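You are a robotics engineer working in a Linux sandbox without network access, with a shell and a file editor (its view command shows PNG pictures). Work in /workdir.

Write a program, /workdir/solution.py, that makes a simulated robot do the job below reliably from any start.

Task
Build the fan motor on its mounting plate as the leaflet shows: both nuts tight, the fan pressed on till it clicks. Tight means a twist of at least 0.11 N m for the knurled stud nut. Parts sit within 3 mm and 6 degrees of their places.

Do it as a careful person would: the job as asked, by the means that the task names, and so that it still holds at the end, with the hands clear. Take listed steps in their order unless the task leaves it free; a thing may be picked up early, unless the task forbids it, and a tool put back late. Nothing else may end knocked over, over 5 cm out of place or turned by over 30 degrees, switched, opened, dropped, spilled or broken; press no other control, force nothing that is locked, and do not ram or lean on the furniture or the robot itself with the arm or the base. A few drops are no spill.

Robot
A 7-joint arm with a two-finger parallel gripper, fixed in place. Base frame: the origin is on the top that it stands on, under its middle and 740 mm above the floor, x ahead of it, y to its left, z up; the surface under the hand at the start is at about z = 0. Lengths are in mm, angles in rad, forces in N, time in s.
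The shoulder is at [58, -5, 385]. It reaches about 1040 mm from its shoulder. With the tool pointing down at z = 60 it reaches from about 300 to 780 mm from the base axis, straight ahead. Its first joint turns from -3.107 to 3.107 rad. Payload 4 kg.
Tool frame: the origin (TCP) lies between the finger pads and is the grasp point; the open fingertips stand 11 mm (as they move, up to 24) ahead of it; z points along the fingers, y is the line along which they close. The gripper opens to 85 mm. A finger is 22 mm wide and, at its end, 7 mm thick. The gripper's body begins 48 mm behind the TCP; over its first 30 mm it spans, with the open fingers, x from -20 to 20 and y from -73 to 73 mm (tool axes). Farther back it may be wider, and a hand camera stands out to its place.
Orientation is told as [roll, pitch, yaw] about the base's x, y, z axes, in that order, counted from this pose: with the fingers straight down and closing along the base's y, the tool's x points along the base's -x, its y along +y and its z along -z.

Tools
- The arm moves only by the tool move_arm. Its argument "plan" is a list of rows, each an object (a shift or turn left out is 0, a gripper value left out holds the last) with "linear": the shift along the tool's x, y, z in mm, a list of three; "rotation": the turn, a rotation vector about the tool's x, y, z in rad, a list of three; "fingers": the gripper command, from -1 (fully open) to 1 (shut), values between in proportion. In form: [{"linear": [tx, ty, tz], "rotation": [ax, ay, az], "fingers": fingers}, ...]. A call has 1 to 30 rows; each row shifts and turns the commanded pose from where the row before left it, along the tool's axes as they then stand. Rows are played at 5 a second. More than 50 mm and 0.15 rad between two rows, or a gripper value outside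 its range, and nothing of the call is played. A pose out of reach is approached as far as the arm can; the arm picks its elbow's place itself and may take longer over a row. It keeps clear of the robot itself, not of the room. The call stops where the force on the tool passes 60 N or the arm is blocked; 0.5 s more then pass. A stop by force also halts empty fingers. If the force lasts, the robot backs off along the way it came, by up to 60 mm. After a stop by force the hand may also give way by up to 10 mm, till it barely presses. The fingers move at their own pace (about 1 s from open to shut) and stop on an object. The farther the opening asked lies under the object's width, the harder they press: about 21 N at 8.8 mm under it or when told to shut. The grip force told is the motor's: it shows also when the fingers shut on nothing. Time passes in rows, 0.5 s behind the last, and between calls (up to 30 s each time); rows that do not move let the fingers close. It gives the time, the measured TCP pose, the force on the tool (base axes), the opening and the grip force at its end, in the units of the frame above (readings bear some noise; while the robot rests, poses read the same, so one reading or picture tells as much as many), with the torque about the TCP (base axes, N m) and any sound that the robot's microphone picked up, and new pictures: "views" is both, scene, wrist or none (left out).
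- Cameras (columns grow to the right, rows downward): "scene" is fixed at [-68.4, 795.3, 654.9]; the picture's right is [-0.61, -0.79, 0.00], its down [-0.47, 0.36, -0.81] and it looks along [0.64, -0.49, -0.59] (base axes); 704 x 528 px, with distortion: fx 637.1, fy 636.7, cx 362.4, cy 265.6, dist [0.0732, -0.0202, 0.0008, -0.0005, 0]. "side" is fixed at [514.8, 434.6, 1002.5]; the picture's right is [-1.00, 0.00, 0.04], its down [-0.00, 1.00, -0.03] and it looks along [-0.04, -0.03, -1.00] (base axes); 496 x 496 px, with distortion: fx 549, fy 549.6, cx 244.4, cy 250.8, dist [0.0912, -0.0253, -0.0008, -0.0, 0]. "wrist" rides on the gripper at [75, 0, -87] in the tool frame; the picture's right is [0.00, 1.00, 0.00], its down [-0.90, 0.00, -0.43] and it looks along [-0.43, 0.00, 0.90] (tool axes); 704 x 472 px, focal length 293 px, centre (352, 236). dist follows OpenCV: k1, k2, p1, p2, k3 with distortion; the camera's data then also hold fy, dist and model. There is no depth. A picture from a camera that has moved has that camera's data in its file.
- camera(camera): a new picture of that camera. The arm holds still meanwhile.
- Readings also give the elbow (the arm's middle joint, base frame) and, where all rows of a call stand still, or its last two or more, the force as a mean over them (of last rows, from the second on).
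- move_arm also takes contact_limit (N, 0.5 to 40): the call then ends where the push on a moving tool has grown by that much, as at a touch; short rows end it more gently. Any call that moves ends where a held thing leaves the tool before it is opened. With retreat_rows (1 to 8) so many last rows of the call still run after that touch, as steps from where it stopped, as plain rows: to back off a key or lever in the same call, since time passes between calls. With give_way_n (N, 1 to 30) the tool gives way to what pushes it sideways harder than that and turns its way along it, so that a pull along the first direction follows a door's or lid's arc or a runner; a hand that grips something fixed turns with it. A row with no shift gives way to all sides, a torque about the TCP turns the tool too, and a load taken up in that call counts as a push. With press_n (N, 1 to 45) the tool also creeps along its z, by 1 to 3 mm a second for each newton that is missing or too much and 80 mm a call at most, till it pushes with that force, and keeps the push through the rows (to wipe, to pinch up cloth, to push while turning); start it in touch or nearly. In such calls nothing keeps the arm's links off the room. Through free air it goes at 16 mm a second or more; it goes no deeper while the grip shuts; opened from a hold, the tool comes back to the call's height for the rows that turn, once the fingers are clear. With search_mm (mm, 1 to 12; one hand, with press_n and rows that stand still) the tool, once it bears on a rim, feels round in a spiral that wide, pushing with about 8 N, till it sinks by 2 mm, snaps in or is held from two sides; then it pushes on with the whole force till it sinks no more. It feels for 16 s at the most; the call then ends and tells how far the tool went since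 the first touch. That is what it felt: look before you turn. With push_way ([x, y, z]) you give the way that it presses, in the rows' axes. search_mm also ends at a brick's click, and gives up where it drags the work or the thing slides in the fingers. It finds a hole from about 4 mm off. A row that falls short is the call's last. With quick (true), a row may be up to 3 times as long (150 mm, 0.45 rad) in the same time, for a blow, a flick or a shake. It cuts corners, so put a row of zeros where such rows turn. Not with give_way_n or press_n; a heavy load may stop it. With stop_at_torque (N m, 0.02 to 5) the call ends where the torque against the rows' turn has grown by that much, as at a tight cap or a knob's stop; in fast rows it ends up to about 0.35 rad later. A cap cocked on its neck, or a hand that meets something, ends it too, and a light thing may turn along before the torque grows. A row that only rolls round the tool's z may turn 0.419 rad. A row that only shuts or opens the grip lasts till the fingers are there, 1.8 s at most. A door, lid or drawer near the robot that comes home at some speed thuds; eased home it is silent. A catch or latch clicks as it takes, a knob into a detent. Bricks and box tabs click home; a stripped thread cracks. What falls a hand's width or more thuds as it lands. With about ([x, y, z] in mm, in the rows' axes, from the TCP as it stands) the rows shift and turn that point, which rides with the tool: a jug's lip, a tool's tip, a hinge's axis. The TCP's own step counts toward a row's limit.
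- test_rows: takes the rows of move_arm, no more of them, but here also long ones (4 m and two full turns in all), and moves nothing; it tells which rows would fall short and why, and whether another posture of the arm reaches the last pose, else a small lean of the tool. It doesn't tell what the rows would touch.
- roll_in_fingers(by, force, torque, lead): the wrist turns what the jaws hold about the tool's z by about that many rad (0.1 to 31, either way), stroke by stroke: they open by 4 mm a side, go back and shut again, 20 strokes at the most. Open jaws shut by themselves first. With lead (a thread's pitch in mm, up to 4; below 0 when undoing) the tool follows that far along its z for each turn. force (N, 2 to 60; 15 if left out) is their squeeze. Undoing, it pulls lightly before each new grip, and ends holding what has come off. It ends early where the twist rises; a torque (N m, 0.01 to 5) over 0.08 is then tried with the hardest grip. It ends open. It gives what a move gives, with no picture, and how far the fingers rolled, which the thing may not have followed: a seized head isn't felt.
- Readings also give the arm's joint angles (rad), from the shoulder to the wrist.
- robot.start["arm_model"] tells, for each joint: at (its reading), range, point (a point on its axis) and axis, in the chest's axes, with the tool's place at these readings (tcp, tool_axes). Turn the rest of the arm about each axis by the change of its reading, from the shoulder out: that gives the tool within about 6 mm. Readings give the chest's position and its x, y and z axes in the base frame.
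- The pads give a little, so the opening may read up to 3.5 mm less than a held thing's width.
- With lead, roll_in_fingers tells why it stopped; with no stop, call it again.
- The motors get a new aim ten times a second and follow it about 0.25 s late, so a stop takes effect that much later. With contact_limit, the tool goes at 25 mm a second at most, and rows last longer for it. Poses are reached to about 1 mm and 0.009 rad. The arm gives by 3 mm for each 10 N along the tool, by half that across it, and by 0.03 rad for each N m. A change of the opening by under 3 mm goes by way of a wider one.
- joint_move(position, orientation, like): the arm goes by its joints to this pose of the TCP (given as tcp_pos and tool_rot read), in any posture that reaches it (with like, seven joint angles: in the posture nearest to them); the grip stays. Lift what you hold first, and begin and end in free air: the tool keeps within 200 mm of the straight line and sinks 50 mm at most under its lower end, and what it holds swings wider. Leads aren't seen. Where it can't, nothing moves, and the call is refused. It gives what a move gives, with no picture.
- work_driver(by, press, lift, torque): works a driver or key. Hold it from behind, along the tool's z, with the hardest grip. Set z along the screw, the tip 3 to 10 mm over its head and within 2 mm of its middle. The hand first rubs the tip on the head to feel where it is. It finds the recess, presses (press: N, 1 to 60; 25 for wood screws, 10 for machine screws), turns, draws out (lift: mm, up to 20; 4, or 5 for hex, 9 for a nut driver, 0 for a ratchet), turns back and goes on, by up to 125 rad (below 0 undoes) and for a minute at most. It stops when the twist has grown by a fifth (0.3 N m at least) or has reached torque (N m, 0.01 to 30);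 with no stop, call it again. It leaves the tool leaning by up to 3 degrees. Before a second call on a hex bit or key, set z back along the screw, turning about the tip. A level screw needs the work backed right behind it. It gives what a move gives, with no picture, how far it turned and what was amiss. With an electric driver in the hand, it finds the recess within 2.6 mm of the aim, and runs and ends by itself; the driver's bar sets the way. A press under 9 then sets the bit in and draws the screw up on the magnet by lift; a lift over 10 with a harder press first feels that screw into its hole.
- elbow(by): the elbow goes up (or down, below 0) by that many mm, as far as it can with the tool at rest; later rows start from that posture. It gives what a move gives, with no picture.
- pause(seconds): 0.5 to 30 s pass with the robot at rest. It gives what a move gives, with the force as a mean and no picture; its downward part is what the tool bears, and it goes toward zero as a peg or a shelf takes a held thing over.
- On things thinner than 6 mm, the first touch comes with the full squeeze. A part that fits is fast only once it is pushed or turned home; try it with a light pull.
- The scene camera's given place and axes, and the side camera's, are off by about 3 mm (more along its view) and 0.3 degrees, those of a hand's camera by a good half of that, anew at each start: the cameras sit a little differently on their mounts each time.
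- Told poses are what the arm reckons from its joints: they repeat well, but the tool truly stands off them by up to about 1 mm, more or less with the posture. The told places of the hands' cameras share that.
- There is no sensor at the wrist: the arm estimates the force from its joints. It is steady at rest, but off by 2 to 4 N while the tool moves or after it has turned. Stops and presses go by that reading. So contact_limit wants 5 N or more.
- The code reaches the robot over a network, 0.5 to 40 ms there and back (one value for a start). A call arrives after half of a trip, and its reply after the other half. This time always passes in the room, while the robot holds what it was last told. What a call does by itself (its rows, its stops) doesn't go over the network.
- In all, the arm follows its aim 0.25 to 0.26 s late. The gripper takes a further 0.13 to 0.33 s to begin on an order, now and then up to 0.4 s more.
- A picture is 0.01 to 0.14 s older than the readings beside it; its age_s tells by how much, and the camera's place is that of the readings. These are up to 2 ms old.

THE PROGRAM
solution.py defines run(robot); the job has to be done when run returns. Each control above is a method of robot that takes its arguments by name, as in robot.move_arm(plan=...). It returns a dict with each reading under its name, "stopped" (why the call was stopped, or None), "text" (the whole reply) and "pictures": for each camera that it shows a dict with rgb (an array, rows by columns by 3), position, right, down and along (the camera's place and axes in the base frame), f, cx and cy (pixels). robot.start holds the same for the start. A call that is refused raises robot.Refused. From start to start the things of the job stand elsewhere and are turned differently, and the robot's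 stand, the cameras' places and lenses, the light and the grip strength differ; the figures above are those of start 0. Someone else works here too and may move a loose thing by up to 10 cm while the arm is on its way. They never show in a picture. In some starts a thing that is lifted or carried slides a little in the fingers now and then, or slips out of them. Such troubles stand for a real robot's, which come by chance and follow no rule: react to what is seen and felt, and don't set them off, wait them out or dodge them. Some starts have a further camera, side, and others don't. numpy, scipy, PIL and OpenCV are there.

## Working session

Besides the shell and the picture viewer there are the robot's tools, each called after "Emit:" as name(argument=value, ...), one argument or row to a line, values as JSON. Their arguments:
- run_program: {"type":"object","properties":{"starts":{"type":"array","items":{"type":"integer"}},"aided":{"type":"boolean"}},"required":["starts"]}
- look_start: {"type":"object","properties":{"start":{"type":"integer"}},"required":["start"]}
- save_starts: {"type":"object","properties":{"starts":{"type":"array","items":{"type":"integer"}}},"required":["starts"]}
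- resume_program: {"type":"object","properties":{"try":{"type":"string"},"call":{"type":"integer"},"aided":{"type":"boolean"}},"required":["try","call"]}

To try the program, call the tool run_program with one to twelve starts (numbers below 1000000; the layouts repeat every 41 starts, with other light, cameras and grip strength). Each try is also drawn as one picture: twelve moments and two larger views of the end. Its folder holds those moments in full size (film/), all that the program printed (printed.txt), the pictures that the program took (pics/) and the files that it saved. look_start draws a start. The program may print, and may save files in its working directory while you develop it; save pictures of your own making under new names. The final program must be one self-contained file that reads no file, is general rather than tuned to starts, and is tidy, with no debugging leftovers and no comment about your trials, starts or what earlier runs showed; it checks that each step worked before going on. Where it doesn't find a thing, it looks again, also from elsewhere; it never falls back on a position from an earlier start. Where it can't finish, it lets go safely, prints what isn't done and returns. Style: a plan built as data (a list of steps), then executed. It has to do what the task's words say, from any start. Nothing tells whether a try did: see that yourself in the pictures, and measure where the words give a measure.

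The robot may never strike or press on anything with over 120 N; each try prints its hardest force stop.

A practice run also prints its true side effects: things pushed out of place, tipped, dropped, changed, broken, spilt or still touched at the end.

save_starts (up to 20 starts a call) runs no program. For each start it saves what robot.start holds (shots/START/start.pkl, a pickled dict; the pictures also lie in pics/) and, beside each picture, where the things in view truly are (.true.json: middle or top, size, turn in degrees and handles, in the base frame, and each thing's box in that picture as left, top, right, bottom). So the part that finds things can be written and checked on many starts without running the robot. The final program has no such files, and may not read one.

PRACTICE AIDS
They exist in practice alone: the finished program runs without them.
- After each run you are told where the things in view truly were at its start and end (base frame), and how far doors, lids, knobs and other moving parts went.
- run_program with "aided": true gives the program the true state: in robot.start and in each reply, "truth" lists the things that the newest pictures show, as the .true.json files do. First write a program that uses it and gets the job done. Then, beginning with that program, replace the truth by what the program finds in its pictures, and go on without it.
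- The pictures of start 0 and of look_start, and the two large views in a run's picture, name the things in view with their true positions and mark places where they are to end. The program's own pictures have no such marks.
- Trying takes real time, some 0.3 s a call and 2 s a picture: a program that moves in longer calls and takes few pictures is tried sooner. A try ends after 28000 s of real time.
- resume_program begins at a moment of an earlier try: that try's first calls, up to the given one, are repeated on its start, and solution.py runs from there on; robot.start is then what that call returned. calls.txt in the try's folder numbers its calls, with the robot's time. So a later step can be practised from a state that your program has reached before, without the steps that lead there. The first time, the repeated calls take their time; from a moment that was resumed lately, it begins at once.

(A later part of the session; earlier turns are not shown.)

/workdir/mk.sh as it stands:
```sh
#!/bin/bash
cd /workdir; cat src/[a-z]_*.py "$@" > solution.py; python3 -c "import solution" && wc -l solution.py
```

Emit:
run_program(
  starts=[100,101,102,103,104,105,106,107,108,109,110,111],
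)

```text
start 100: the program ran to its end; ended at 611 s after 399 calls; force stops 0; side effects: none; picture: runs/028_start100/film.png
truly, at the start (base frame, mm): bearing bracket middle [686.0, 361.0, 19.0], turned 177.0 degrees; bearing bracket middle [582.0, 366.0, 19.0], turned 177.0 degrees; stud spacer middle [305.0, 327.0, 15.0], turned -155.0 degrees; stud spacer middle [267.0, 310.0, 15.0], turned -155.0 degrees; stud spacer middle [285.0, 370.0, 15.0], turned -155.0 degrees; stud spacer middle [247.0, 352.0, 15.0], turned -155.0 degrees; laminated motor frame middle [679.0, 271.0, 17.0], turned 177.0 degrees; field coil middle [579.0, 275.0, 24.0], turned -177.0 degrees; rotor middle [134.0, 368.0, 63.0], turned -155.0 degrees; knurled stud nut middle [251.0, 420.0, 14.0], turned -155.0 degrees; knurled stud nut middle [204.0, 398.0, 14.0], turned -155.0 degrees; fan middle [178.0, 291.0, 21.0], turned -155.0 degrees; rotor board middle [209.0, 343.0, 12.0], turned -155.0 degrees
truly, at the end (base frame, mm): bearing bracket middle [686.0, 361.0, 19.0], turned 177.0 degrees; bearing bracket middle [441.0, 304.0, 30.0], turned -180.0 degrees; stud spacer middle [469.0, 303.0, 41.0], turned -155.0 degrees; stud spacer middle [469.0, 304.0, 73.0], turned -154.0 degrees; stud spacer middle [411.0, 304.0, 41.0], turned -155.0 degrees; stud spacer middle [341.0, 325.0, 7.0], turned -146.0 degrees; laminated motor frame middle [440.0, 320.0, 57.0], turned 180.0 degrees; field coil middle [441.0, 346.0, 57.0], turned 180.0 degrees; rotor middle [440.0, 304.0, 73.0], turned -154.0 degrees; knurled stud nut middle [251.0, 420.0, 14.0], turned -155.0 degrees; knurled stud nut middle [204.0, 398.0, 14.0], turned -155.0 degrees; fan middle [178.0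, 291.0, 21.0], turned -155.0 degrees; motor mounting plate middle [440.0, 320.0, 52.0], turned 180.0 degrees; rotor board middle [209.0, 344.0, 12.0], turned -155.0 degrees; core board middle [631.0, 307.0, 8.0], turned 177.0 degrees
Setback with the second upper spacer: it slipped out of the fingers.
Setback with the second upper spacer: the fingers met something beside it.
Setback with the second upper spacer: the fingers met something beside it.
Setback with the second upper spacer: the fingers met something beside it.
Stopped, as no spacer is to be seen where the hand can take it. Not done: mount the second upper spacer, mount the upper bracket, mount the first nut, tighten the first nut, mount the second nut, tighten the second nut, mount the fan, press the fan.

start 101: the program ran to its end; ended at 1041 s after 680 calls; force stops 0; side effects: none; picture: runs/028_start101/film.png
truly, at the start (base frame, mm): bearing bracket middle [680.0, 405.0, 19.0], turned -161.0 degrees; bearing bracket middle [582.0, 370.0, 19.0], turned -161.0 degrees; stud spacer middle [304.0, 291.0, 15.0], turned -173.0 degrees; stud spacer middle [262.0, 286.0, 15.0], turned -173.0 degrees; stud spacer middle [298.0, 338.0, 15.0], turned -173.0 degrees; stud spacer middle [256.0, 332.0, 15.0], turned -173.0 degrees; laminated motor frame middle [708.0, 320.0, 17.0], turned -161.0 degrees; field coil middle [614.0, 285.0, 24.0], turned -155.0 degrees; rotor middle [153.0, 381.0, 63.0], turned -173.0 degrees; knurled stud nut middle [280.0, 396.0, 14.0], turned -173.0 degrees; knurled stud nut middle [229.0, 389.0, 14.0], turned -173.0 degrees; fan middle [172.0, 295.0, 21.0], turned -173.0 degrees; motor leaflet middle [426.0, 100.0, 133.0], turned -179.0 degrees
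truly, at the end (base frame, mm): bearing bracket middle [440.0, 304.0, 84.0], turned 180.0 degrees; bearing bracket middle [440.0, 304.0, 30.0], turned 180.0 degrees; stud spacer middle [469.0, 304.0, 41.0], turned -173.0 degrees; stud spacer middle [469.0, 304.0, 73.0], turned -172.0 degrees; stud spacer middle [411.0, 305.0, 41.0], turned -173.0 degrees; stud spacer middle [411.0, 305.0, 73.0], turned -173.0 degrees; laminated motor frame middle [440.0, 320.0, 57.0], turned 179.0 degrees; field coil middle [441.0, 346.0, 57.0], turned 180.0 degrees; rotor middle [440.0, 304.0, 73.0], turned -172.0 degrees; knurled stud nut middle [469.0, 304.0, 94.0], turned 168.0 degrees; knurled stud nut middle [411.0, 304.0, 94.0], turned 163.0 degrees; fan middle [438.0, 304.0, 127.0], turned 180.0 degrees; motor mounting plate middle [440.0, 320.0, 52.0], turned 180.0 degrees; motor leaflet middle [426.0, 100.0, 133.0], turned -179.0 degrees; core board middle [650.0, 335.0, 8.0], turned -161.0 degrees; rotor board middle [218.0, 335.0, 12.0], turned -173.0 degrees
The motor is built: both nuts are tight and the fan has clicked on.

start 102: the program ran to its end; ended at 1078 s after 694 calls; force stops 0; side effects: none; picture: runs/028_start102/film.png
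truly, at the start (base frame, mm): bearing bracket middle [717.0, 366.0, 19.0], turned 173.0 degrees; bearing bracket middle [614.0, 379.0, 19.0], turned 173.0 degrees; stud spacer middle [293.0, 252.0, 15.0], turned 174.0 degrees; stud spacer middle [251.0, 256.0, 15.0], turned 174.0 degrees; stud spacer middle [297.0, 299.0, 15.0], turned 174.0 degrees; stud spacer middle [255.0, 303.0, 15.0], turned 174.0 degrees; laminated motor frame middle [704.0, 277.0, 17.0], turned 173.0 degrees; field coil middle [605.0, 289.0, 24.0], turned 179.0 degrees; rotor middle [166.0, 374.0, 63.0], turned 174.0 degrees; knurled stud nut middle [293.0, 359.0, 14.0], turned 174.0 degrees; knurled stud nut middle [241.0, 364.0, 14.0], turned 174.0 degrees; fan middle [165.0, 285.0, 21.0], turned 174.0 degrees; motor leaflet middle [443.0, 83.0, 133.0], turned 179.0 degrees; motor mounting plate middle [440.0, 320.0, 52.0], turned 180.0 degrees; core board middle [659.0, 317.0, 8.0], turned 173.0 degrees
truly, at the end (base frame, mm): bearing bracket middle [440.0, 304.0, 84.0], turned 180.0 degrees; bearing bracket middle [440.0, 304.0, 30.0], turned 180.0 degrees; stud spacer middle [411.0, 304.0, 41.0], turned 174.0 degrees; stud spacer middle [412.0, 304.0, 73.0], turned 174.0 degrees; stud spacer middle [469.0, 304.0, 41.0], turned 174.0 degrees; stud spacer middle [469.0, 304.0, 73.0], turned 173.0 degrees; laminated motor frame middle [440.0, 320.0, 57.0], turned 180.0 degrees; field coil middle [440.0, 346.0, 57.0], turned 180.0 degrees; rotor middle [440.0, 304.0, 73.0], turned 174.0 degrees; knurled stud nut middle [469.0, 304.0, 94.0], turned 147.0 degrees; knurled stud nut middle [411.0, 304.0, 94.0], turned 146.0 degrees; fan middle [438.0, 304.0, 127.0], turned 180.0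 degrees; motor mounting plate middle [440.0, 320.0, 52.0], turned 180.0 degrees; motor leaflet middle [443.0, 83.0, 133.0], turned 179.0 degrees; core board middle [659.0, 317.0, 8.0], turned 173.0 degrees; rotor board middle [218.0, 314.0, 12.0], turned 174.0 degrees
The motor is built: both nuts are tight and the fan has clicked on.

start 103: the program ran to its end; ended at 1043 s after 682 calls; force stops 0; side effects: none; picture: runs/028_start103/film.png
truly, at the start (base frame, mm): bearing bracket middle [708.0, 374.0, 19.0], turned -179.0 degrees; bearing bracket middle [604.0, 373.0, 19.0], turned -179.0 degrees; stud spacer middle [320.0, 284.0, 15.0], turned -173.0 degrees; stud spacer middle [278.0, 279.0, 15.0], turned -173.0 degrees; stud spacer middle [314.0, 331.0, 15.0], turned -173.0 degrees; stud spacer middle [272.0, 326.0, 15.0], turned -173.0 degrees; laminated motor frame middle [707.0, 284.0, 17.0], turned -179.0 degrees; field coil middle [607.0, 282.0, 24.0], turned -173.0 degrees; rotor middle [170.0, 376.0, 63.0], turned -173.0 degrees; knurled stud nut middle [297.0, 389.0, 14.0], turned -173.0 degrees; knurled stud nut middle [246.0, 383.0, 14.0], turned -173.0 degrees; fan middle [188.0, 290.0, 21.0], turned -173.0 degrees; rotor board middle [234.0, 330.0, 12.0], turned -173.0 degrees; motor mounting plate middle [440.0, 320.0, 52.0], turned 180.0 degrees
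truly, at the end (base frame, mm): bearing bracket middle [440.0, 304.0, 84.0], turned 180.0 degrees; bearing bracket middle [441.0, 304.0, 30.0], turned 180.0 degrees; stud spacer middle [469.0, 303.0, 41.0], turned -174.0 degrees; stud spacer middle [469.0, 304.0, 73.0], turned -173.0 degrees; stud spacer middle [411.0, 304.0, 41.0], turned -173.0 degrees; stud spacer middle [412.0, 304.0, 73.0], turned -173.0 degrees; laminated motor frame middle [440.0, 320.0, 57.0], turned 180.0 degrees; field coil middle [441.0, 346.0, 57.0], turned 180.0 degrees; rotor middle [440.0, 304.0, 73.0], turned -169.0 degrees; knurled stud nut middle [469.0, 304.0, 94.0], turned 164.0 degrees; knurled stud nut middle [411.0, 304.0, 94.0], turned 165.0 degrees; fan middle [438.0, 305.0, 127.0], turned 172.0 degrees; motor mounting plate middle [440.0, 320.0, 52.0], turned 180.0 degrees; motor leaflet middle [465.0, 58.0, 133.0], turned -171.0 degrees; rotor board middle [234.0, 330.0, 12.0], turned -173.0 degrees; core board middle [657.0, 317.0, 8.0], turned -179.0 degrees
The motor is built: both nuts are tight and the fan has clicked on.

start 104: the program ran to its end; ended at 1070 s after 701 calls; force stops 0; side effects: none; picture: runs/028_start104/film.png
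truly, at the start (base frame, mm): bearing bracket middle [769.0, 361.0, 19.0], turned 158.0 degrees; bearing bracket middle [673.0, 400.0, 19.0], turned 158.0 degrees; stud spacer middle [365.0, 242.0, 15.0], turned 173.0 degrees; stud spacer middle [324.0, 247.0, 15.0], turned 173.0 degrees; stud spacer middle [371.0, 288.0, 15.0], turned 173.0 degrees; stud spacer middle [329.0, 293.0, 15.0], turned 173.0 degrees; laminated motor frame middle [733.0, 278.0, 17.0], turned 158.0 degrees; field coil middle [640.0, 315.0, 24.0], turned 164.0 degrees; rotor middle [242.0, 366.0, 63.0], turned 173.0 degrees; knurled stud nut middle [368.0, 349.0, 14.0], turned 173.0 degrees; knurled stud nut middle [317.0, 355.0, 14.0], turned 173.0 degrees; fan middle [239.0, 278.0, 21.0], turned 173.0 degrees; rotor board middle [293.0, 306.0, 12.0], turned 173.0 degrees; motor mounting plate middle [490.0, 320.0, 52.0], turned 180.0 degrees; motor leaflet middle [462.0, 68.0, 133.0], turned -174.0 degrees
truly, at the end (base frame, mm): bearing bracket middle [490.0, 304.0, 84.0], turned 180.0 degrees; bearing bracket middle [490.0, 304.0, 30.0], turned 180.0 degrees; stud spacer middle [461.0, 304.0, 41.0], turned 173.0 degrees; stud spacer middle [462.0, 304.0, 73.0], turned 171.0 degrees; stud spacer middle [519.0, 304.0, 41.0], turned 173.0 degrees; stud spacer middle [519.0, 304.0, 73.0], turned 171.0 degrees; laminated motor frame middle [490.0, 320.0, 57.0], turned 180.0 degrees; field coil middle [491.0, 346.0, 57.0], turned 180.0 degrees; rotor middle [490.0, 304.0, 73.0], turned 173.0 degrees; knurled stud nut middle [519.0, 304.0, 94.0], turned 148.0 degrees; knurled stud nut middle [461.0, 304.0, 94.0], turned 147.0 degrees; fan middle [488.0, 304.0, 127.0], turned 180.0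 degrees; motor mounting plate middle [490.0, 320.0, 52.0], turned 180.0 degrees; motor leaflet middle [462.0, 68.0, 133.0], turned -174.0 degrees; rotor board middle [293.0, 306.0, 12.0], turned 173.0 degrees; core board middle [700.0, 329.0, 8.0], turned 158.0 degrees
The motor is built: both nuts are tight and the fan has clicked on.

start 105: the program ran to its end; ended at 1081 s after 699 calls; force stops 0; side effects: none; picture: runs/028_start105/film.png
truly, at the start (base frame, mm): bearing bracket middle [700.0, 359.0, 19.0], turned 175.0 degrees; bearing bracket middle [597.0, 369.0, 19.0], turned 175.0 degrees; stud spacer middle [309.0, 285.0, 15.0], turned 176.0 degrees; stud spacer middle [267.0, 288.0, 15.0], turned 176.0 degrees; stud spacer middle [312.0, 332.0, 15.0], turned 176.0 degrees; stud spacer middle [270.0, 335.0, 15.0], turned 176.0 degrees; laminated motor frame middle [690.0, 270.0, 17.0], turned 175.0 degrees; field coil middle [590.0, 278.0, 24.0], turned -179.0 degrees; rotor middle [178.0, 403.0, 63.0], turned 176.0 degrees; knurled stud nut middle [306.0, 392.0, 14.0], turned 176.0 degrees; knurled stud nut middle [254.0, 396.0, 14.0], turned 176.0 degrees; fan middle [180.0, 314.0, 21.0], turned 176.0 degrees; motor leaflet middle [451.0, 59.0, 133.0], turned 177.0 degrees; core board middle [643.0, 308.0, 8.0], turned 175.0 degrees; motor mounting plate middle [440.0, 320.0, 52.0], turned 180.0 degrees
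truly, at the end (base frame, mm): bearing bracket middle [440.0, 304.0, 84.0], turned 180.0 degrees; bearing bracket middle [440.0, 304.0, 30.0], turned 180.0 degrees; stud spacer middle [411.0, 304.0, 41.0], turned 176.0 degrees; stud spacer middle [411.0, 304.0, 73.0], turned 175.0 degrees; stud spacer middle [469.0, 304.0, 41.0], turned 175.0 degrees; stud spacer middle [469.0, 304.0, 73.0], turned 175.0 degrees; laminated motor frame middle [440.0, 320.0, 57.0], turned 180.0 degrees; field coil middle [440.0, 346.0, 57.0], turned 180.0 degrees; rotor middle [440.0, 304.0, 73.0], turned 175.0 degrees; knurled stud nut middle [469.0, 304.0, 94.0], turned 157.0 degrees; knurled stud nut middle [411.0, 304.0, 94.0], turned 153.0 degrees; fan middle [438.0, 304.0, 127.0], turned 180.0 degrees; motor mounting plate middle [440.0, 320.0, 52.0], turned 180.0 degrees; motor leaflet middle [451.0, 59.0, 133.0], turned 177.0 degrees; core board middle [643.0, 308.0, 8.0], turned 175.0 degrees; rotor board middle [232.0, 345.0, 12.0], turned 176.0 degrees
The motor is built: both nuts are tight and the fan has clicked on.

start 106: the program ran to its end; ended at 1069 s after 696 calls; force stops 0; side effects: none; picture: runs/028_start106/film.png
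truly, at the start (base frame, mm): bearing bracket middle [705.0, 365.0, 19.0], turned 180.0 degrees; bearing bracket middle [601.0, 365.0, 19.0], turned 180.0 degrees; stud spacer middle [320.0, 242.0, 15.0], turned 173.0 degrees; stud spacer middle [278.0, 247.0, 15.0], turned 173.0 degrees; stud spacer middle [326.0, 289.0, 15.0], turned 173.0 degrees; stud spacer middle [284.0, 294.0, 15.0], turned 173.0 degrees; laminated motor frame middle [703.0, 275.0, 17.0], turned 180.0 degrees; field coil middle [603.0, 274.0, 24.0], turned -174.0 degrees; rotor middle [196.0, 367.0, 63.0], turned 173.0 degrees; knurled stud nut middle [323.0, 350.0, 14.0], turned 173.0 degrees; knurled stud nut middle [272.0, 356.0, 14.0], turned 173.0 degrees; fan middle [193.0, 279.0, 21.0], turned 173.0 degrees; motor mounting plate middle [440.0, 320.0, 52.0], turned 180.0 degrees; rotor board middle [247.0, 307.0, 12.0], turned 173.0 degrees; motor leaflet middle [437.0, 70.0, 133.0], turned 178.0 degrees; core board middle [653.0, 309.0, 8.0], turned 180.0 degrees
truly, at the end (base frame, mm): bearing bracket middle [440.0, 304.0, 84.0], turned 180.0 degrees; bearing bracket middle [441.0, 304.0, 30.0], turned 180.0 degrees; stud spacer middle [411.0, 304.0, 41.0], turned 173.0 degrees; stud spacer middle [412.0, 304.0, 73.0], turned 172.0 degrees; stud spacer middle [470.0, 304.0, 41.0], turned 172.0 degrees; stud spacer middle [469.0, 304.0, 73.0], turned 173.0 degrees; laminated motor frame middle [440.0, 320.0, 57.0], turned 180.0 degrees; field coil middle [441.0, 346.0, 57.0], turned 180.0 degrees; rotor middle [440.0, 304.0, 73.0], turned 172.0 degrees; knurled stud nut middle [469.0, 304.0, 94.0], turned 147.0 degrees; knurled stud nut middle [411.0, 304.0, 94.0], turned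 147.0 degrees; fan middle [438.0, 304.0, 127.0], turned -180.0 degrees; motor mounting plate middle [440.0, 320.0, 52.0], turned 180.0 degrees; motor leaflet middle [437.0, 70.0, 133.0], turned 178.0 degrees; rotor board middle [247.0, 307.0, 12.0], turned 173.0 degrees; core board middle [653.0, 309.0, 8.0], turned 180.0 degrees
The motor is built: both nuts are tight and the fan has clicked on.

start 107: the program ran to its end; ended at 1110 s after 715 calls; force stops 0; side effects: none; picture: runs/028_start107/film.png
truly, at the start (base frame, mm): bearing bracket middle [728.0, 348.0, 19.0], turned 177.0 degrees; bearing bracket middle [624.0, 354.0, 19.0], turned 177.0 degrees; stud spacer middle [317.0, 269.0, 15.0], turned 173.0 degrees; stud spacer middle [275.0, 275.0, 15.0], turned 173.0 degrees; stud spacer middle [323.0, 316.0, 15.0], turned 173.0 degrees; stud spacer middle [281.0, 321.0, 15.0], turned 173.0 degrees; laminated motor frame middle [721.0, 258.0, 17.0], turned 177.0 degrees; field coil middle [621.0, 263.0, 24.0], turned -177.0 degrees; rotor middle [193.0, 394.0, 63.0], turned 173.0 degrees; knurled stud nut middle [320.0, 377.0, 14.0], turned 173.0 degrees; knurled stud nut middle [268.0, 383.0, 14.0], turned 173.0 degrees; fan middle [190.0, 306.0, 21.0], turned 173.0 degrees; rotor board middle [244.0, 334.0, 12.0], turned 173.0 degrees; motor mounting plate middle [440.0, 320.0, 52.0], turned 180.0 degrees
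truly, at the end (base frame, mm): bearing bracket middle [440.0, 304.0, 84.0], turned 180.0 degrees; bearing bracket middle [441.0, 304.0, 30.0], turned 180.0 degrees; stud spacer middle [411.0, 304.0, 41.0], turned 173.0 degrees; stud spacer middle [411.0, 304.0, 73.0], turned 173.0 degrees; stud spacer middle [469.0, 304.0, 41.0], turned 173.0 degrees; stud spacer middle [469.0, 304.0, 73.0], turned 173.0 degrees; laminated motor frame middle [440.0, 320.0, 57.0], turned 180.0 degrees; field coil middle [440.0, 346.0, 57.0], turned -180.0 degrees; rotor middle [441.0, 304.0, 73.0], turned 173.0 degrees; knurled stud nut middle [469.0, 304.0, 94.0], turned 151.0 degrees; knurled stud nut middle [411.0, 304.0, 94.0], turned 148.0 degrees; fan middle [438.0, 304.0, 127.0], turned -180.0 degrees; motor mounting plate middle [440.0, 320.0, 52.0], turned 180.0 degrees; motor leaflet middle [451.0, 77.0, 133.0], turned -177.0 degrees; rotor board middle [244.0, 334.0, 12.0], turned 173.0 degrees; core board middle [673.0, 295.0, 8.0], turned 177.0 degrees
The motor is built: both nuts are tight and the fan has clicked on.

start 108: the program ran to its end; ended at 1092 s after 704 calls; force stops 0; side effects: none; picture: runs/028_start108/film.png
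truly, at the start (base frame, mm): bearing bracket middle [738.0, 363.0, 19.0], turned 176.0 degrees; bearing bracket middle [634.0, 370.0, 19.0], turned 176.0 degrees; stud spacer middle [310.0, 268.0, 15.0], turned 177.0 degrees; stud spacer middle [268.0, 270.0, 15.0], turned 177.0 degrees; stud spacer middle [312.0, 315.0, 15.0], turned 177.0 degrees; stud spacer middle [270.0, 317.0, 15.0], turned 177.0 degrees; laminated motor frame middle [730.0, 274.0, 17.0], turned 176.0 degrees; field coil middle [630.0, 279.0, 24.0], turned -178.0 degrees; rotor middle [177.0, 383.0, 63.0], turned 177.0 degrees; knurled stud nut middle [305.0, 375.0, 14.0], turned 177.0 degrees; knurled stud nut middle [253.0, 378.0, 14.0], turned 177.0 degrees; fan middle [180.0, 295.0, 21.0], turned 177.0 degrees; rotor board middle [232.0, 327.0, 12.0], turned 177.0 degrees
truly, at the end (base frame, mm): bearing bracket middle [440.0, 304.0, 84.0], turned 180.0 degrees; bearing bracket middle [440.0, 305.0, 30.0], turned 180.0 degrees; stud spacer middle [411.0, 305.0, 41.0], turned 177.0 degrees; stud spacer middle [411.0, 305.0, 73.0], turned 177.0 degrees; stud spacer middle [469.0, 304.0, 41.0], turned 177.0 degrees; stud spacer middle [469.0, 304.0, 73.0], turned 177.0 degrees; laminated motor frame middle [440.0, 320.0, 57.0], turned 180.0 degrees; field coil middle [441.0, 346.0, 57.0], turned 180.0 degrees; rotor middle [440.0, 304.0, 73.0], turned 177.0 degrees; knurled stud nut middle [411.0, 304.0, 94.0], turned 170.0 degrees; knurled stud nut middle [469.0, 304.0, 94.0], turned 152.0 degrees; fan middle [438.0, 304.0, 127.0], turned 180.0 degrees; motor mounting plate middle [440.0, 320.0, 52.0], turned 180.0 degrees; motor leaflet middle [463.0, 97.0, 133.0], turned 178.0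 degrees; rotor board middle [232.0, 327.0, 12.0], turned 177.0 degrees; core board middle [682.0, 311.0, 8.0], turned 176.0 degrees
Setback with the first nut: the fingers did not close on it as they should.
The motor is built: both nuts are tight and the fan has clicked on.

start 109: the program ran to its end; ended at 1102 s after 695 calls; force stops 0; side effects: none; picture: runs/028_start109/film.png
truly, at the start (base frame, mm): bearing bracket middle [721.0, 390.0, 19.0], turned 172.0 degrees; bearing bracket middle [618.0, 405.0, 19.0], turned 172.0 degrees; stud spacer middle [338.0, 264.0, 15.0], turned -174.0 degrees; stud spacer middle [296.0, 260.0, 15.0], turned -174.0 degrees; stud spacer middle [334.0, 311.0, 15.0], turned -174.0 degrees; stud spacer middle [292.0, 307.0, 15.0], turned -174.0 degrees; laminated motor frame middle [706.0, 301.0, 17.0], turned 172.0 degrees; field coil middle [607.0, 314.0, 24.0], turned 178.0 degrees; rotor middle [190.0, 359.0, 63.0], turned -174.0 degrees; knurled stud nut middle [318.0, 369.0, 14.0], turned -174.0 degrees; knurled stud nut middle [266.0, 364.0, 14.0], turned -174.0 degrees; fan middle [207.0, 272.0, 21.0], turned -174.0 degrees; motor leaflet middle [433.0, 88.0, 133.0], turned -177.0 degrees; motor mounting plate middle [440.0, 320.0, 52.0], turned 180.0 degrees; core board middle [661.0, 342.0, 8.0], turned 172.0 degrees; rotor board middle [253.0, 311.0, 12.0], turned -174.0 degrees
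truly, at the end (base frame, mm): bearing bracket middle [440.0, 304.0, 84.0], turned 180.0 degrees; bearing bracket middle [441.0, 304.0, 30.0], turned 180.0 degrees; stud spacer middle [411.0, 304.0, 41.0], turned -174.0 degrees; stud spacer middle [412.0, 304.0, 73.0], turned -173.0 degrees; stud spacer middle [470.0, 304.0, 41.0], turned -174.0 degrees; stud spacer middle [469.0, 304.0, 73.0], turned -173.0 degrees; laminated motor frame middle [440.0, 320.0, 57.0], turned 180.0 degrees; field coil middle [441.0, 346.0, 57.0], turned 180.0 degrees; rotor middle [440.0, 304.0, 73.0], turned -173.0 degrees; knurled stud nut middle [469.0, 304.0, 94.0], turned 165.0 degrees; knurled stud nut middle [411.0, 304.0, 94.0], turned 162.0 degrees; fan middle [438.0, 304.0, 127.0], turned 180.0 degrees; motor mounting plate middle [440.0, 320.0, 52.0], turned 180.0 degrees; motor leaflet middle [433.0, 88.0, 133.0], turned -177.0 degrees; rotor board middle [253.0, 311.0, 12.0], turned -174.0 degrees; core board middle [661.0, 342.0, 8.0], turned 172.0 degrees
The motor is built: both nuts are tight and the fan has clicked on.

start 110: the program ran to its end; ended at 1061 s after 696 calls; force stops 0; side effects: none; picture: runs/028_start110/film.png
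truly, at the start (base frame, mm): bearing bracket middle [721.0, 388.0, 19.0], turned 178.0 degrees; bearing bracket middle [617.0, 393.0, 19.0], turned 178.0 degrees; stud spacer middle [336.0, 273.0, 15.0], turned -174.0 degrees; stud spacer middle [294.0, 268.0, 15.0], turned -174.0 degrees; stud spacer middle [331.0, 320.0, 15.0], turned -174.0 degrees; stud spacer middle [289.0, 315.0, 15.0], turned -174.0 degrees; laminated motor frame middle [715.0, 298.0, 17.0], turned 178.0 degrees; field coil middle [615.0, 302.0, 24.0], turned -176.0 degrees; rotor middle [187.0, 366.0, 63.0], turned -174.0 degrees; knurled stud nut middle [314.0, 378.0, 14.0], turned -174.0 degrees; knurled stud nut middle [262.0, 372.0, 14.0], turned -174.0 degrees; fan middle [204.0, 279.0, 21.0], turned -174.0 degrees; motor mounting plate middle [440.0, 320.0, 52.0], turned -180.0 degrees; motor leaflet middle [445.0, 70.0, 133.0], turned -174.0 degrees; rotor board middle [250.0, 319.0, 12.0], turned -174.0 degrees; core board middle [666.0, 334.0, 8.0], turned 178.0 degrees
truly, at the end (base frame, mm): bearing bracket middle [440.0, 304.0, 84.0], turned 180.0 degrees; bearing bracket middle [440.0, 305.0, 30.0], turned 180.0 degrees; stud spacer middle [469.0, 304.0, 41.0], turned -174.0 degrees; stud spacer middle [469.0, 304.0, 73.0], turned -173.0 degrees; stud spacer middle [411.0, 304.0, 41.0], turned -174.0 degrees; stud spacer middle [411.0, 304.0, 73.0], turned -174.0 degrees; laminated motor frame middle [440.0, 320.0, 57.0], turned -180.0 degrees; field coil middle [440.0, 346.0, 57.0], turned -180.0 degrees; rotor middle [440.0, 304.0, 73.0], turned -172.0 degrees; knurled stud nut middle [469.0, 304.0, 94.0], turned 162.0 degrees; knurled stud nut middle [411.0, 304.0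, 94.0], turned 158.0 degrees; fan middle [438.0, 304.0, 127.0], turned 180.0 degrees; motor mounting plate middle [440.0, 320.0, 52.0], turned 180.0 degrees; motor leaflet middle [445.0, 70.0, 133.0], turned -174.0 degrees; rotor board middle [250.0, 319.0, 12.0], turned -174.0 degrees; core board middle [666.0, 334.0, 8.0], turned 178.0 degrees
The motor is built: both nuts are tight and the fan has clicked on.

start 111: the program ran to its end; ended at 1127 s after 719 calls; force stops 0; side effects: none; picture: runs/028_start111/film.png
truly, at the start (base frame, mm): bearing bracket middle [732.0, 350.0, 19.0], turned 144.0 degrees; bearing bracket middle [647.0, 410.0, 19.0], turned 144.0 degrees; stud spacer middle [333.0, 262.0, 15.0], turned -173.0 degrees; stud spacer middle [292.0, 257.0, 15.0], turned -173.0 degrees; stud spacer middle [328.0, 308.0, 15.0], turned -173.0 degrees; stud spacer middle [286.0, 304.0, 15.0], turned -173.0 degrees; laminated motor frame middle [678.0, 278.0, 17.0], turned 144.0 degrees; field coil middle [596.0, 335.0, 24.0], turned 150.0 degrees; rotor middle [184.0, 354.0, 63.0], turned -173.0 degrees; knurled stud nut middle [311.0, 367.0, 14.0], turned -173.0 degrees; knurled stud nut middle [260.0, 361.0, 14.0], turned -173.0 degrees; fan middle [201.0, 268.0, 21.0], turned -173.0 degrees; motor leaflet middle [458.0, 67.0, 133.0], turned 173.0 degrees
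truly, at the end (base frame, mm): bearing bracket middle [440.0, 304.0, 84.0], turned 180.0 degrees; bearing bracket middle [440.0, 304.0, 30.0], turned -180.0 degrees; stud spacer middle [411.0, 304.0, 41.0], turned -174.0 degrees; stud spacer middle [411.0, 304.0, 73.0], turned -173.0 degrees; stud spacer middle [469.0, 304.0, 41.0], turned -174.0 degrees; stud spacer middle [469.0, 304.0, 73.0], turned -173.0 degrees; laminated motor frame middle [440.0, 319.0, 57.0], turned 180.0 degrees; field coil middle [441.0, 346.0, 57.0], turned -180.0 degrees; rotor middle [440.0, 304.0, 73.0], turned -173.0 degrees; knurled stud nut middle [469.0, 304.0, 94.0], turned 164.0 degrees; knurled stud nut middle [411.0, 304.0, 94.0], turned 161.0 degrees; fan middle [438.0, 304.0, 127.0], turned 180.0 degrees; motor mounting plate middle [440.0, 320.0, 52.0], turned 180.0 degrees; motor leaflet middle [458.0, 67.0, 133.0], turned 173.0 degrees; rotor board middle [248.0, 307.0, 12.0], turned -173.0 degrees; core board middle [657.0, 334.0, 8.0], turned 144.0 degrees
Setback with the fan: it slipped out of the fingers.
The motor is built: both nuts are tight and the fan has clicked on.
```

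```bash
cd /workdir; ls runs/028_start100 runs/028_start100/pics | grep -v json | tr '\n' ' ' | cut -c1-1500; sed -n '205,290p' runs/028_start100/calls.txt | cut -c1-150 | head -20
```

```text
runs/028_start100: calls.txt film film.png pics printed.txt solution.py  runs/028_start100/pics: 000_scene.png 000_side.png 000_wrist.png 005_wrist.png 008_wrist.png 010_wrist.png 014_wrist.png 016_wrist.png 019_wrist.png 022_wrist.png 026_wrist.png 038_wrist.png 055_wrist.png 060_wrist.png 072_wrist.png 087_wrist.png 092_wrist.png 104_wrist.png 119_wrist.png 123_wrist.png 134_wrist.png 149_wrist.png 153_wrist.png 164_wrist.png 179_wrist.png 183_wrist.png 194_wrist.png 210_wrist.png 215_wrist.png 226_wrist.png 240_wrist.png 244_wrist.png 258_wrist.png 261_wrist.png 263_wrist.png 265_wrist.png 270_wrist.png 280_wrist.png 284_wrist.png 286_wrist.png 288_wrist.png 292_wrist.png 302_wrist.png 304_wrist.png 306_wrist.png 308_wrist.png 314_wrist.png 318_wrist.png 320_wrist.png 322_wrist.png 325_wrist.png 327_wrist.png 331_wrist.png 342_wrist.png 344_wrist.png 347_wrist.png 349_wrist.png 351_wrist.png 353_wrist.png 355_wrist.png 358_wrist.png 360_wrist.png 365_wrist.png 369_wrist.png 371_wrist.png 374_wrist.png 377_wrist.png 380_wrist.png 382_wrist.png 384_wrist.png 387_wrist.png 389_wrist.png 391_wrist.png 394_wrist.png 396_wrist.png 400_wrist.png 402_wrist.png 404_wrist.png 406_wrist.png 408_wrist.png 411_wrist.png 413_wrist.png 415_wrist.png 417_wrist.png 419_wrist.png 421_wrist.png 425_wrist.png 427_wrist.png 429_wrist.png 431_wrist.png 433_wrist.png 435_wrist.png 438_wrist.png 
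205 320.9 s move_arm
206 322.0 s move_arm
207 324.4 s move_arm
208 324.4 s camera
209 326.8 s test_rows
210 328.1 s move_arm
211 329.6 s move_arm
212 329.6 s camera
213 331.8 s test_rows
214 333.1 s move_arm
215 335.0 s move_arm
216 336.1 s move_arm
217 337.6 s move_arm
218 338.9 s move_arm
219 340.0 s test_rows
220 342.3 s move_arm
221 343.0 s move_arm
222 344.6 s move_arm
223 345.7 s move_arm
224 347.0 s move_arm
```

```bash
cd /workdir && ./mk.sh hook.py
```

```text
1325 solution.py
```

Emit:
run_program(
  starts=[100,108],
  aided=true,
)

```text
start 100: the program ran to its end; ended at 1086 s after 717 calls; force stops 0; side effects: none; picture: runs/029_start100/film.png
truly, at the start (base frame, mm): bearing bracket middle [686.0, 361.0, 19.0], turned 177.0 degrees; bearing bracket middle [582.0, 366.0, 19.0], turned 177.0 degrees; stud spacer middle [305.0, 327.0, 15.0], turned -155.0 degrees; stud spacer middle [267.0, 310.0, 15.0], turned -155.0 degrees; stud spacer middle [285.0, 370.0, 15.0], turned -155.0 degrees; stud spacer middle [247.0, 352.0, 15.0], turned -155.0 degrees; laminated motor frame middle [679.0, 271.0, 17.0], turned 177.0 degrees; field coil middle [579.0, 275.0, 24.0], turned -177.0 degrees; rotor middle [134.0, 368.0, 63.0], turned -155.0 degrees; knurled stud nut middle [251.0, 420.0, 14.0], turned -155.0 degrees; knurled stud nut middle [204.0, 398.0, 14.0], turned -155.0 degrees; fan middle [178.0, 291.0, 21.0], turned -155.0 degrees; rotor board middle [209.0, 343.0, 12.0], turned -155.0 degrees
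truly, at the end (base frame, mm): bearing bracket middle [440.0, 304.0, 84.0], turned 180.0 degrees; bearing bracket middle [440.0, 304.0, 30.0], turned 180.0 degrees; stud spacer middle [469.0, 304.0, 41.0], turned -157.0 degrees; stud spacer middle [469.0, 304.0, 73.0], turned -155.0 degrees; stud spacer middle [411.0, 304.0, 41.0], turned -154.0 degrees; stud spacer middle [411.0, 305.0, 73.0], turned -161.0 degrees; laminated motor frame middle [440.0, 320.0, 57.0], turned 180.0 degrees; field coil middle [440.0, 346.0, 57.0], turned 180.0 degrees; rotor middle [440.0, 304.0, 73.0], turned -151.0 degrees; knurled stud nut middle [469.0, 304.0, 94.0], turned -167.0 degrees; knurled stud nut middle [411.0, 304.0, 94.0], turned -165.0 degrees; fan middle [438.0, 304.0, 127.0], turned 180.0 degrees; motor mounting plate middle [440.0, 320.0, 52.0], turned 180.0 degrees; motor leaflet middle [427.0, 59.0, 133.0], turned 172.0 degrees; core board middle [631.0, 307.0, 8.0], turned 177.0 degrees; rotor board middle [209.0, 344.0, 12.0], turned -155.0 degrees
Setback with the second nut: it slipped out of the fingers.
The motor is built: both nuts are tight and the fan has clicked on.

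start 108: the program ran to its end; ended at 1082 s after 694 calls; force stops 0; side effects: none; picture: runs/029_start108/film.png
truly, at the start (base frame, mm): bearing bracket middle [738.0, 363.0, 19.0], turned 176.0 degrees; bearing bracket middle [634.0, 370.0, 19.0], turned 176.0 degrees; stud spacer middle [310.0, 268.0, 15.0], turned 177.0 degrees; stud spacer middle [268.0, 270.0, 15.0], turned 177.0 degrees; stud spacer middle [312.0, 315.0, 15.0], turned 177.0 degrees; stud spacer middle [270.0, 317.0, 15.0], turned 177.0 degrees; laminated motor frame middle [730.0, 274.0, 17.0], turned 176.0 degrees; field coil middle [630.0, 279.0, 24.0], turned -178.0 degrees; rotor middle [177.0, 383.0, 63.0], turned 177.0 degrees; knurled stud nut middle [305.0, 375.0, 14.0], turned 177.0 degrees; knurled stud nut middle [253.0, 378.0, 14.0], turned 177.0 degrees; fan middle [180.0, 295.0, 21.0], turned 177.0 degrees; rotor board middle [232.0, 327.0, 12.0], turned 177.0 degrees
truly, at the end (base frame, mm): bearing bracket middle [440.0, 304.0, 84.0], turned 180.0 degrees; bearing bracket middle [440.0, 304.0, 30.0], turned 180.0 degrees; stud spacer middle [411.0, 304.0, 41.0], turned 177.0 degrees; stud spacer middle [411.0, 304.0, 73.0], turned 177.0 degrees; stud spacer middle [469.0, 304.0, 41.0], turned 177.0 degrees; stud spacer middle [469.0, 304.0, 73.0], turned 177.0 degrees; laminated motor frame middle [440.0, 320.0, 57.0], turned 180.0 degrees; field coil middle [440.0, 346.0, 57.0], turned 180.0 degrees; rotor middle [440.0, 304.0, 73.0], turned 177.0 degrees; knurled stud nut middle [469.0, 304.0, 94.0], turned 149.0 degrees; knurled stud nut middle [411.0, 304.0, 94.0], turned 149.0 degrees; fan middle [438.0, 304.0, 127.0], turned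 180.0 degrees; motor mounting plate middle [440.0, 320.0, 52.0], turned 180.0 degrees; motor leaflet middle [463.0, 97.0, 133.0], turned 178.0 degrees; rotor board middle [232.0, 327.0, 12.0], turned 177.0 degrees; core board middle [682.0, 311.0, 8.0], turned 176.0 degrees
Setback with the frame: it slipped out of the fingers.
The motor is built: both nuts are tight and the fan has clicked on.
```

```bash
cd /workdir && ls && grep -i -E "tighten|roll" runs/029_start100/sum.txt | head -40; wc -l src/*.py
```

```text
base0.py
base1.py
cal.pkl
cand.pkl
cand2.pkl
clean_028.py
dev.py
dev1.py
drop.py
drop2.py
drop3.py
drops.pkl
dsum.py
exp_ax.py
hook.py
job2.py
mk.sh
mont.py
old_e_job.py
pics
runs
shots
solution.py
src
src_024
src_026
start0
survey.py
t1.py
t10.py
t11.py
t12.py
t13.py
t14.py
t15.py
t16.py
t17.py
t18.py
t19.py
t2.py
t20.py
t21.py
t22.py
t23.py
t24.py
t25.py
t26.py
t27.py
t28.py
t29.py
t3.py
t30.py
t31.py
t32.py
t33.py
t34.py
t35.py
t36.py
t37.py
t38.py
t39.py
t4.py
t40.py
t5.py
t6.py
t7.py
t8.py
t9.py
tools.py
v
423 10nut_tighten P0.77(-0.5 0.7 93.42/67/-153 92.49/69/-145 91.64/70/-142 91.34/68/-139 90.59/70/-135 89.83/67/-131 88.96/63/-127 88.89/65/-162 88.78/69/-163
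772 12nut_tighten P0.86(-0.1 0.9 93.50/61/-148 92.75/59/-145 91.90/64/-142 91.38/61/-140 90.10/69/-138 89.63/66/-137 88.46/66/-133 88.68/66/-160 88.20/66/-161
  188 src/a_geometry.py
   92 src/b_parts.py
  219 src/c_vision.py
  210 src/d_arm.py
  296 src/e_bench.py
  255 src/f_job.py
 1260 total
```

```bash
cd /workdir && cat src/f_job.py
```

```text
# ---------------------------------------------------------------- the job

ATTEMPTS = 10
CLEAR = SHAFT_TOP + 14
STROKE = 1.56
NUT_SQUEEZE = 26
FAN_PUSH = 35
CLICKS = {"click", "snap"}


def hold_on(part, grip, held):
    """Where a part sits in the tool's frame once the fingers have centred and squared it."""
    axis = held.rot[:, 2]
    across = unit(Y - axis * axis[1]) if is_round(part) and abs(axis[1]) < 0.7 else held.rot @ grip.rot[1]
    held = held.turned(turn(np.cross(across, Y), np.sign(across[1])) @ held.rot, grip.point)
    held = held + -held(grip.point)[1] * Y
    if part.reversible and axis[2] > 0:
        held = held.turned(held.rot @ turn(X, np.pi), part.shape.middle)
    return held


class Job:
    def __init__(self, robot):
        self.arm = Arm(robot)
        self.bench = Bench(self.arm)
        self.setbacks = Setback, robot.Refused
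        self.part = self.grip = self.held = self.source = None
        self.descents = 0

    def carry_out(self, step):
        self.source, self.bench.tried, self.bench.missed = None, [], []
        for attempt in range(ATTEMPTS):
            try:
                if attempt:
                    self.withdraw()
                return getattr(self, step.action)(step)
            except self.setbacks as setback:
                print(f"Setback with {step.what}: {setback}.")
        raise Failure("every attempt went wrong")

    def withdraw(self):
        if self.arm.loaded:
            self.arm.rise(CLEAR + norm(self.held.pos))
        else:
            self.arm.let_go()
        if self.arm.cramped:
            self.arm.unwind(self.bench.middle)

    def stand_clear(self):
        """Puts down what is still held and takes the hand away."""
        for _ in range(3):
            try:
                if self.arm.loaded:
                    self.set_down()
                self.arm.let_go()
                return self.arm.rise(260)
            except self.setbacks as setback:
                print(f"Setback in standing clear: {setback}.")

    def find(self, _):
        self.bench.survey()

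    def mount(self, step):
        arm, bench = self.arm, self.bench
        if arm.loaded and self.descents > 1:
            self.set_down()
        fell_home = self.source and not arm.loaded and bench.on_plate(arm.tool.pos) and self.is_seated(step)
        if not fell_home:
            if not arm.loaded:
                self.pick(step.part)
            if not (self.insert(step) or self.is_seated(step)):
                raise Setback("it does not sit on its place")
        bench.motor = Shape(*bench.motor.prisms, *step.part.shape.placed(Pose(step.seat)))

    def pick(self, part):
        arm, bench = self.arm, self.bench
        if self.source:
            bench.forget(part)
        lost_at = self.source and 0.75 * self.source.pos + 0.25 * bench.plate.pos
        self.source = None
        found = next(filter(None, (bench.approach(part, pose) for pose in bench.sightings(part, lost_at))), None)
        if not found:
            raise Failure(f"no {part.name} is to be seen where the hand can take it")
        pose, (tool, grip) = found
        bench.missed.append(Grasp(tool, grip))
        arm.feel(tool, 5)
        if arm.tool.pos[2] > tool.pos[2] + 2.5:
            raise Setback("the fingers met something beside it")
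        arm.grip(0)
        if abs(arm.opening - grip.width) > 2:
            raise Setback("the fingers did not close on it as they should")
        bench.missed.clear()
        self.part, self.grip, self.descents = part, grip, 0
        self.held = hold_on(part, grip, arm.tool.inverse() @ pose)
        self.source, arm.loaded = arm.tool @ self.held, True
        arm.move(tool + 25 * Z, pace=5)
        self.withdraw()

    def check_hold(self, view):
        """Sees how the held part sits in the fingers, in which it may have slid and swung."""
        part, gripped = self.part, view.tool @ self.held
        swings = 15 if self.grip is ROTOR.fallen[0] else 0 if is_round(part) else 3
        slides, matches = np.arange(-20 if part is ROTOR else -10, 8, 2.5), []
        for swing, slide in product(0.04 * np.arange(-swings, swings + 1), slides):
            start = gripped.turned(turn(view.tool.rot[:, 1], swing) @ gripped.rot, self.grip.point) + slide * Z
            slack = [1.5 if swing else 0.15, 1, 5, 0, 0, 0.1 if part is FAN else 0.01 * bool(part.period)]
            score, pose = fit([view], part.shape, start, slack, heading=view.tool.yaw, reach=4)
            matches.append(Match(score - 0.15 * bool(swing), pose))
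        score, pose = best(matches)
        if score > SEEN:
            self.held = view.tool.inverse() @ pose

    def placing(self, places, tops):
        """The best tool pose that has the held part at one of these poses, and how far short of it the hand stops."""
        arm, loose = self.arm, self.bench.loose_tops()
        tools = (place @ self.held.inverse() for place in places)
        options = [(tool, max(0, -headroom(tool, arm.opening, tops))) for tool in tools
                   if tool.tilt > 2.1 and reachable(tool)]
        options.sort(key=lambda option: option[1] + 3 * abs(wrist_yaw(option[0]) - self.bench.plate.yaw)
                     + 50 * (headroom(option[0], arm.opening, loose) < -option[1]))
        return next((option for option in options if arm.can_reach(option[0] + 100 * Z, option[0])), (None, np.inf))

    def set_down(self):
        """Puts the held part on a bare stretch of table, upright or ready to be stood up, or else where it was."""
        arm, bench, part = self.arm, self.bench, self.part
        self.withdraw()
        goal = self.source @ self.held.inverse()
        lies = [np.eye(3)] * (part is not ROTOR) + [self.source.rot] * bool(self.source.tilt > 0.8)
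        for lie, spot in product(lies, bench.free_spots()):
            rots = [turn(Z, yaw) @ lie for yaw in np.arange(24) * np.pi / 12]
            places = [Pose(spot - rot @ part.shape.middle, rot).at_height(resting(part, rot, TABLE)) for rot in rots]
            tool, short = self.placing([p for p in places if p.tilt < 0.8 or bench.can_raise(part, p)], bench.tops())
            if short < 2.5:
                goal = tool
                break
        arm.go(goal.at_height(CLEAR + norm(self.held.pos)))
        arm.go(goal + 35 * Z)
        arm.feel(goal + -3 * Z, 3)
        arm.let_go()

    def insert(self, step):
        """Lowers the held part to its seat and lets go; tells whether it was felt to rest there."""
        arm, bench, part = self.arm, self.bench, step.part
        seats = [bench.plate @ Pose(step.seat, turn(Z, yaw)) for yaw in np.arange(0, 6.28, part.period or np.pi / 18)]
        goal, short = self.placing(seats, bench.tops())
        if step.seat[2] + short > min(step.entries) - 4:
            self.set_down()
            raise Setback("it had to be put down for a better grip")
        seat = bench.plate.inverse() @ goal @ self.held

        def at(height):
            return bench.plate @ seat.at_height(height) @ self.held.inverse()

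        top = max(*step.entries, STUD_TOP)
        arm.go(at(CLEAR))
        view = arm.look(at(top + 14))
        self.check_hold(view)
        if not bench.track_plate(view, [(part.shape, view.tool @ self.held)]):
            bench.find_plate()
            raise Setback("the plate had to be found again")
        arm.heard.clear()
        self.descents += 1
        for height in (top + 9, top + 6):
            arm.go(at(height))
        for entry in step.entries:
            arm.feel(at(entry + 3), 4)
            arm.move(at(entry - 4), pace=1)
            if arm.tool.pos[2] > at(entry - 1.7).pos[2]:
                arm.move(at(entry + 0.5), pace=5)
                arm.search()
                seat = seat + (bench.plate.inverse()((arm.tool @ self.held).pos) - seat.pos)
                if seat.pos[2] > entry - 3:
                    raise Setback("it does not go onto its place")
                break
        if arm.aim.pos[2] > at(step.seat[2] + short + 4).pos[2]:
            arm.feel(at(step.seat[2] + short + 4), 4)
        arm.feel(at(step.seat[2] + (short if short > 3 else -4.5)), 1)
        gap = arm.tool.pos[2] - at(step.seat[2]).pos[2]
        if gap > short + 7:
            raise Setback("it stuck on its way down")
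        arm.let_go()
        return abs(gap) < 2.5

    def is_seated(self, step):
        """Whether a picture shows the part on its seat."""
        bench, part = self.bench, step.part
        self.arm.rise()
        view = self.arm.look(above(bench.plate(step.seat) - 20 * X), OPEN)
        if not bench.track_plate(view, [(part.shape, bench.plate @ Pose(step.seat))]):
            bench.find_plate()
        seats = [bench.plate @ Pose(step.seat, turn(Z, yaw)) for yaw in np.arange(0, 1.26 if part is FAN else 0.1, 0.1)]
        score, pose = best(fit([view], part.shape, seat, [1, 1, 1, 0, 0, 0.05 * bool(part.period)],
                               [(bench.motor, bench.plate)]) for seat in seats)
        near = norm(pose.pos - seats[0].pos) < (8 if part is FAN else 4)
        return near and score > (0.58 if is_small(part) else 0.45)

    def tighten(self, step):
        """Turns a nut till it has sunk no more for two turns, and ends with a slow turn of the slipping fingers."""
        arm, bench, width = self.arm, self.bench, NUT.upright[0].width

        def astride(nut, side):
            return hand(nut.pos + (3 + fingertip(width)) * Z, bench.plate.yaw - np.pi + side * STROKE / 2)

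        nut = Pose(step.seat) + 4 * Z
        if not bench.track_plate(arm.look(astride(bench.plate @ nut, -1).at_height(TRAVEL), width + 6)):
            bench.find_plate()
            raise Setback("the plate had to be found again")
        nut, heights, pinch = bench.plate @ nut, [], 8
        if arm.feel(astride(nut, -1), 5):
            raise Setback("the fingers met something beside it")
        while len(heights) < 14:
            views = [arm.look(astride(nut, side)) for side in (-1, 1)]
            score, nut = best(fit(views, NUT.shape, nut + lift * Z, [2, 2, 2, 0, 0, 0], [(PLATE.shape, bench.plate)])
                              for lift in (1, -0.5, -2, -3.5))
            if score < 0.35:
                raise Setback("it is not to be seen on its stud")
            heights.append(nut.pos[2] - bench.plate(step.seat)[2])
            home = len(heights) > 2 and heights[-3] - heights[-1] < 0.6 and heights[-1] < 2
            for stroke in range(4):
                if stroke:
                    arm.roll(-STROKE)
                arm.grip(width - pinch)
                pinch = min(pinch * np.sqrt(NUT_SQUEEZE / max(arm.reply["finger_force"], 10)), width)
                arm.roll(STROKE, rows=28 if home else 4)
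                arm.grip(width + 6)
            if "crack" in arm.heard:
                raise Failure("the thread has stripped")
            if home:
                return arm.rise()
        raise Failure("the nut does not come tight")

    def press(self, step):
        """Pushes on the fan's hub with shut fingers, unless it has clicked home under the hand that brought it."""
        arm = self.arm
        if not arm.heard & CLICKS and self.is_seated(step):
            home = hand(self.bench.plate(step.seat) + (FAN.shape.size[2] + fingertip(0)) * Z)
            arm.rise(home.pos[2] + 25)
            arm.go(home + 25 * Z, 0)
            arm.feel(home, 3)
            arm.move(home + -15 * Z, pace=1, contact_limit=FAN_PUSH)
            arm.go(home + 25 * Z)
        if not arm.heard & CLICKS:
            raise Setback("it has not clicked")


def run(robot):
    job, left = Job(robot), list(PLAN)
    try:
        while left:
            job.carry_out(left[0])
            left.pop(0)
        print("The motor is built: both nuts are tight and the fan has clicked on.")
    except Failure as failure:
        print(f"Stopped, as {failure}. Not done: {', '.join(f'{step.action} {step.what}' for step in left)}.")
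    job.stand_clear()
```

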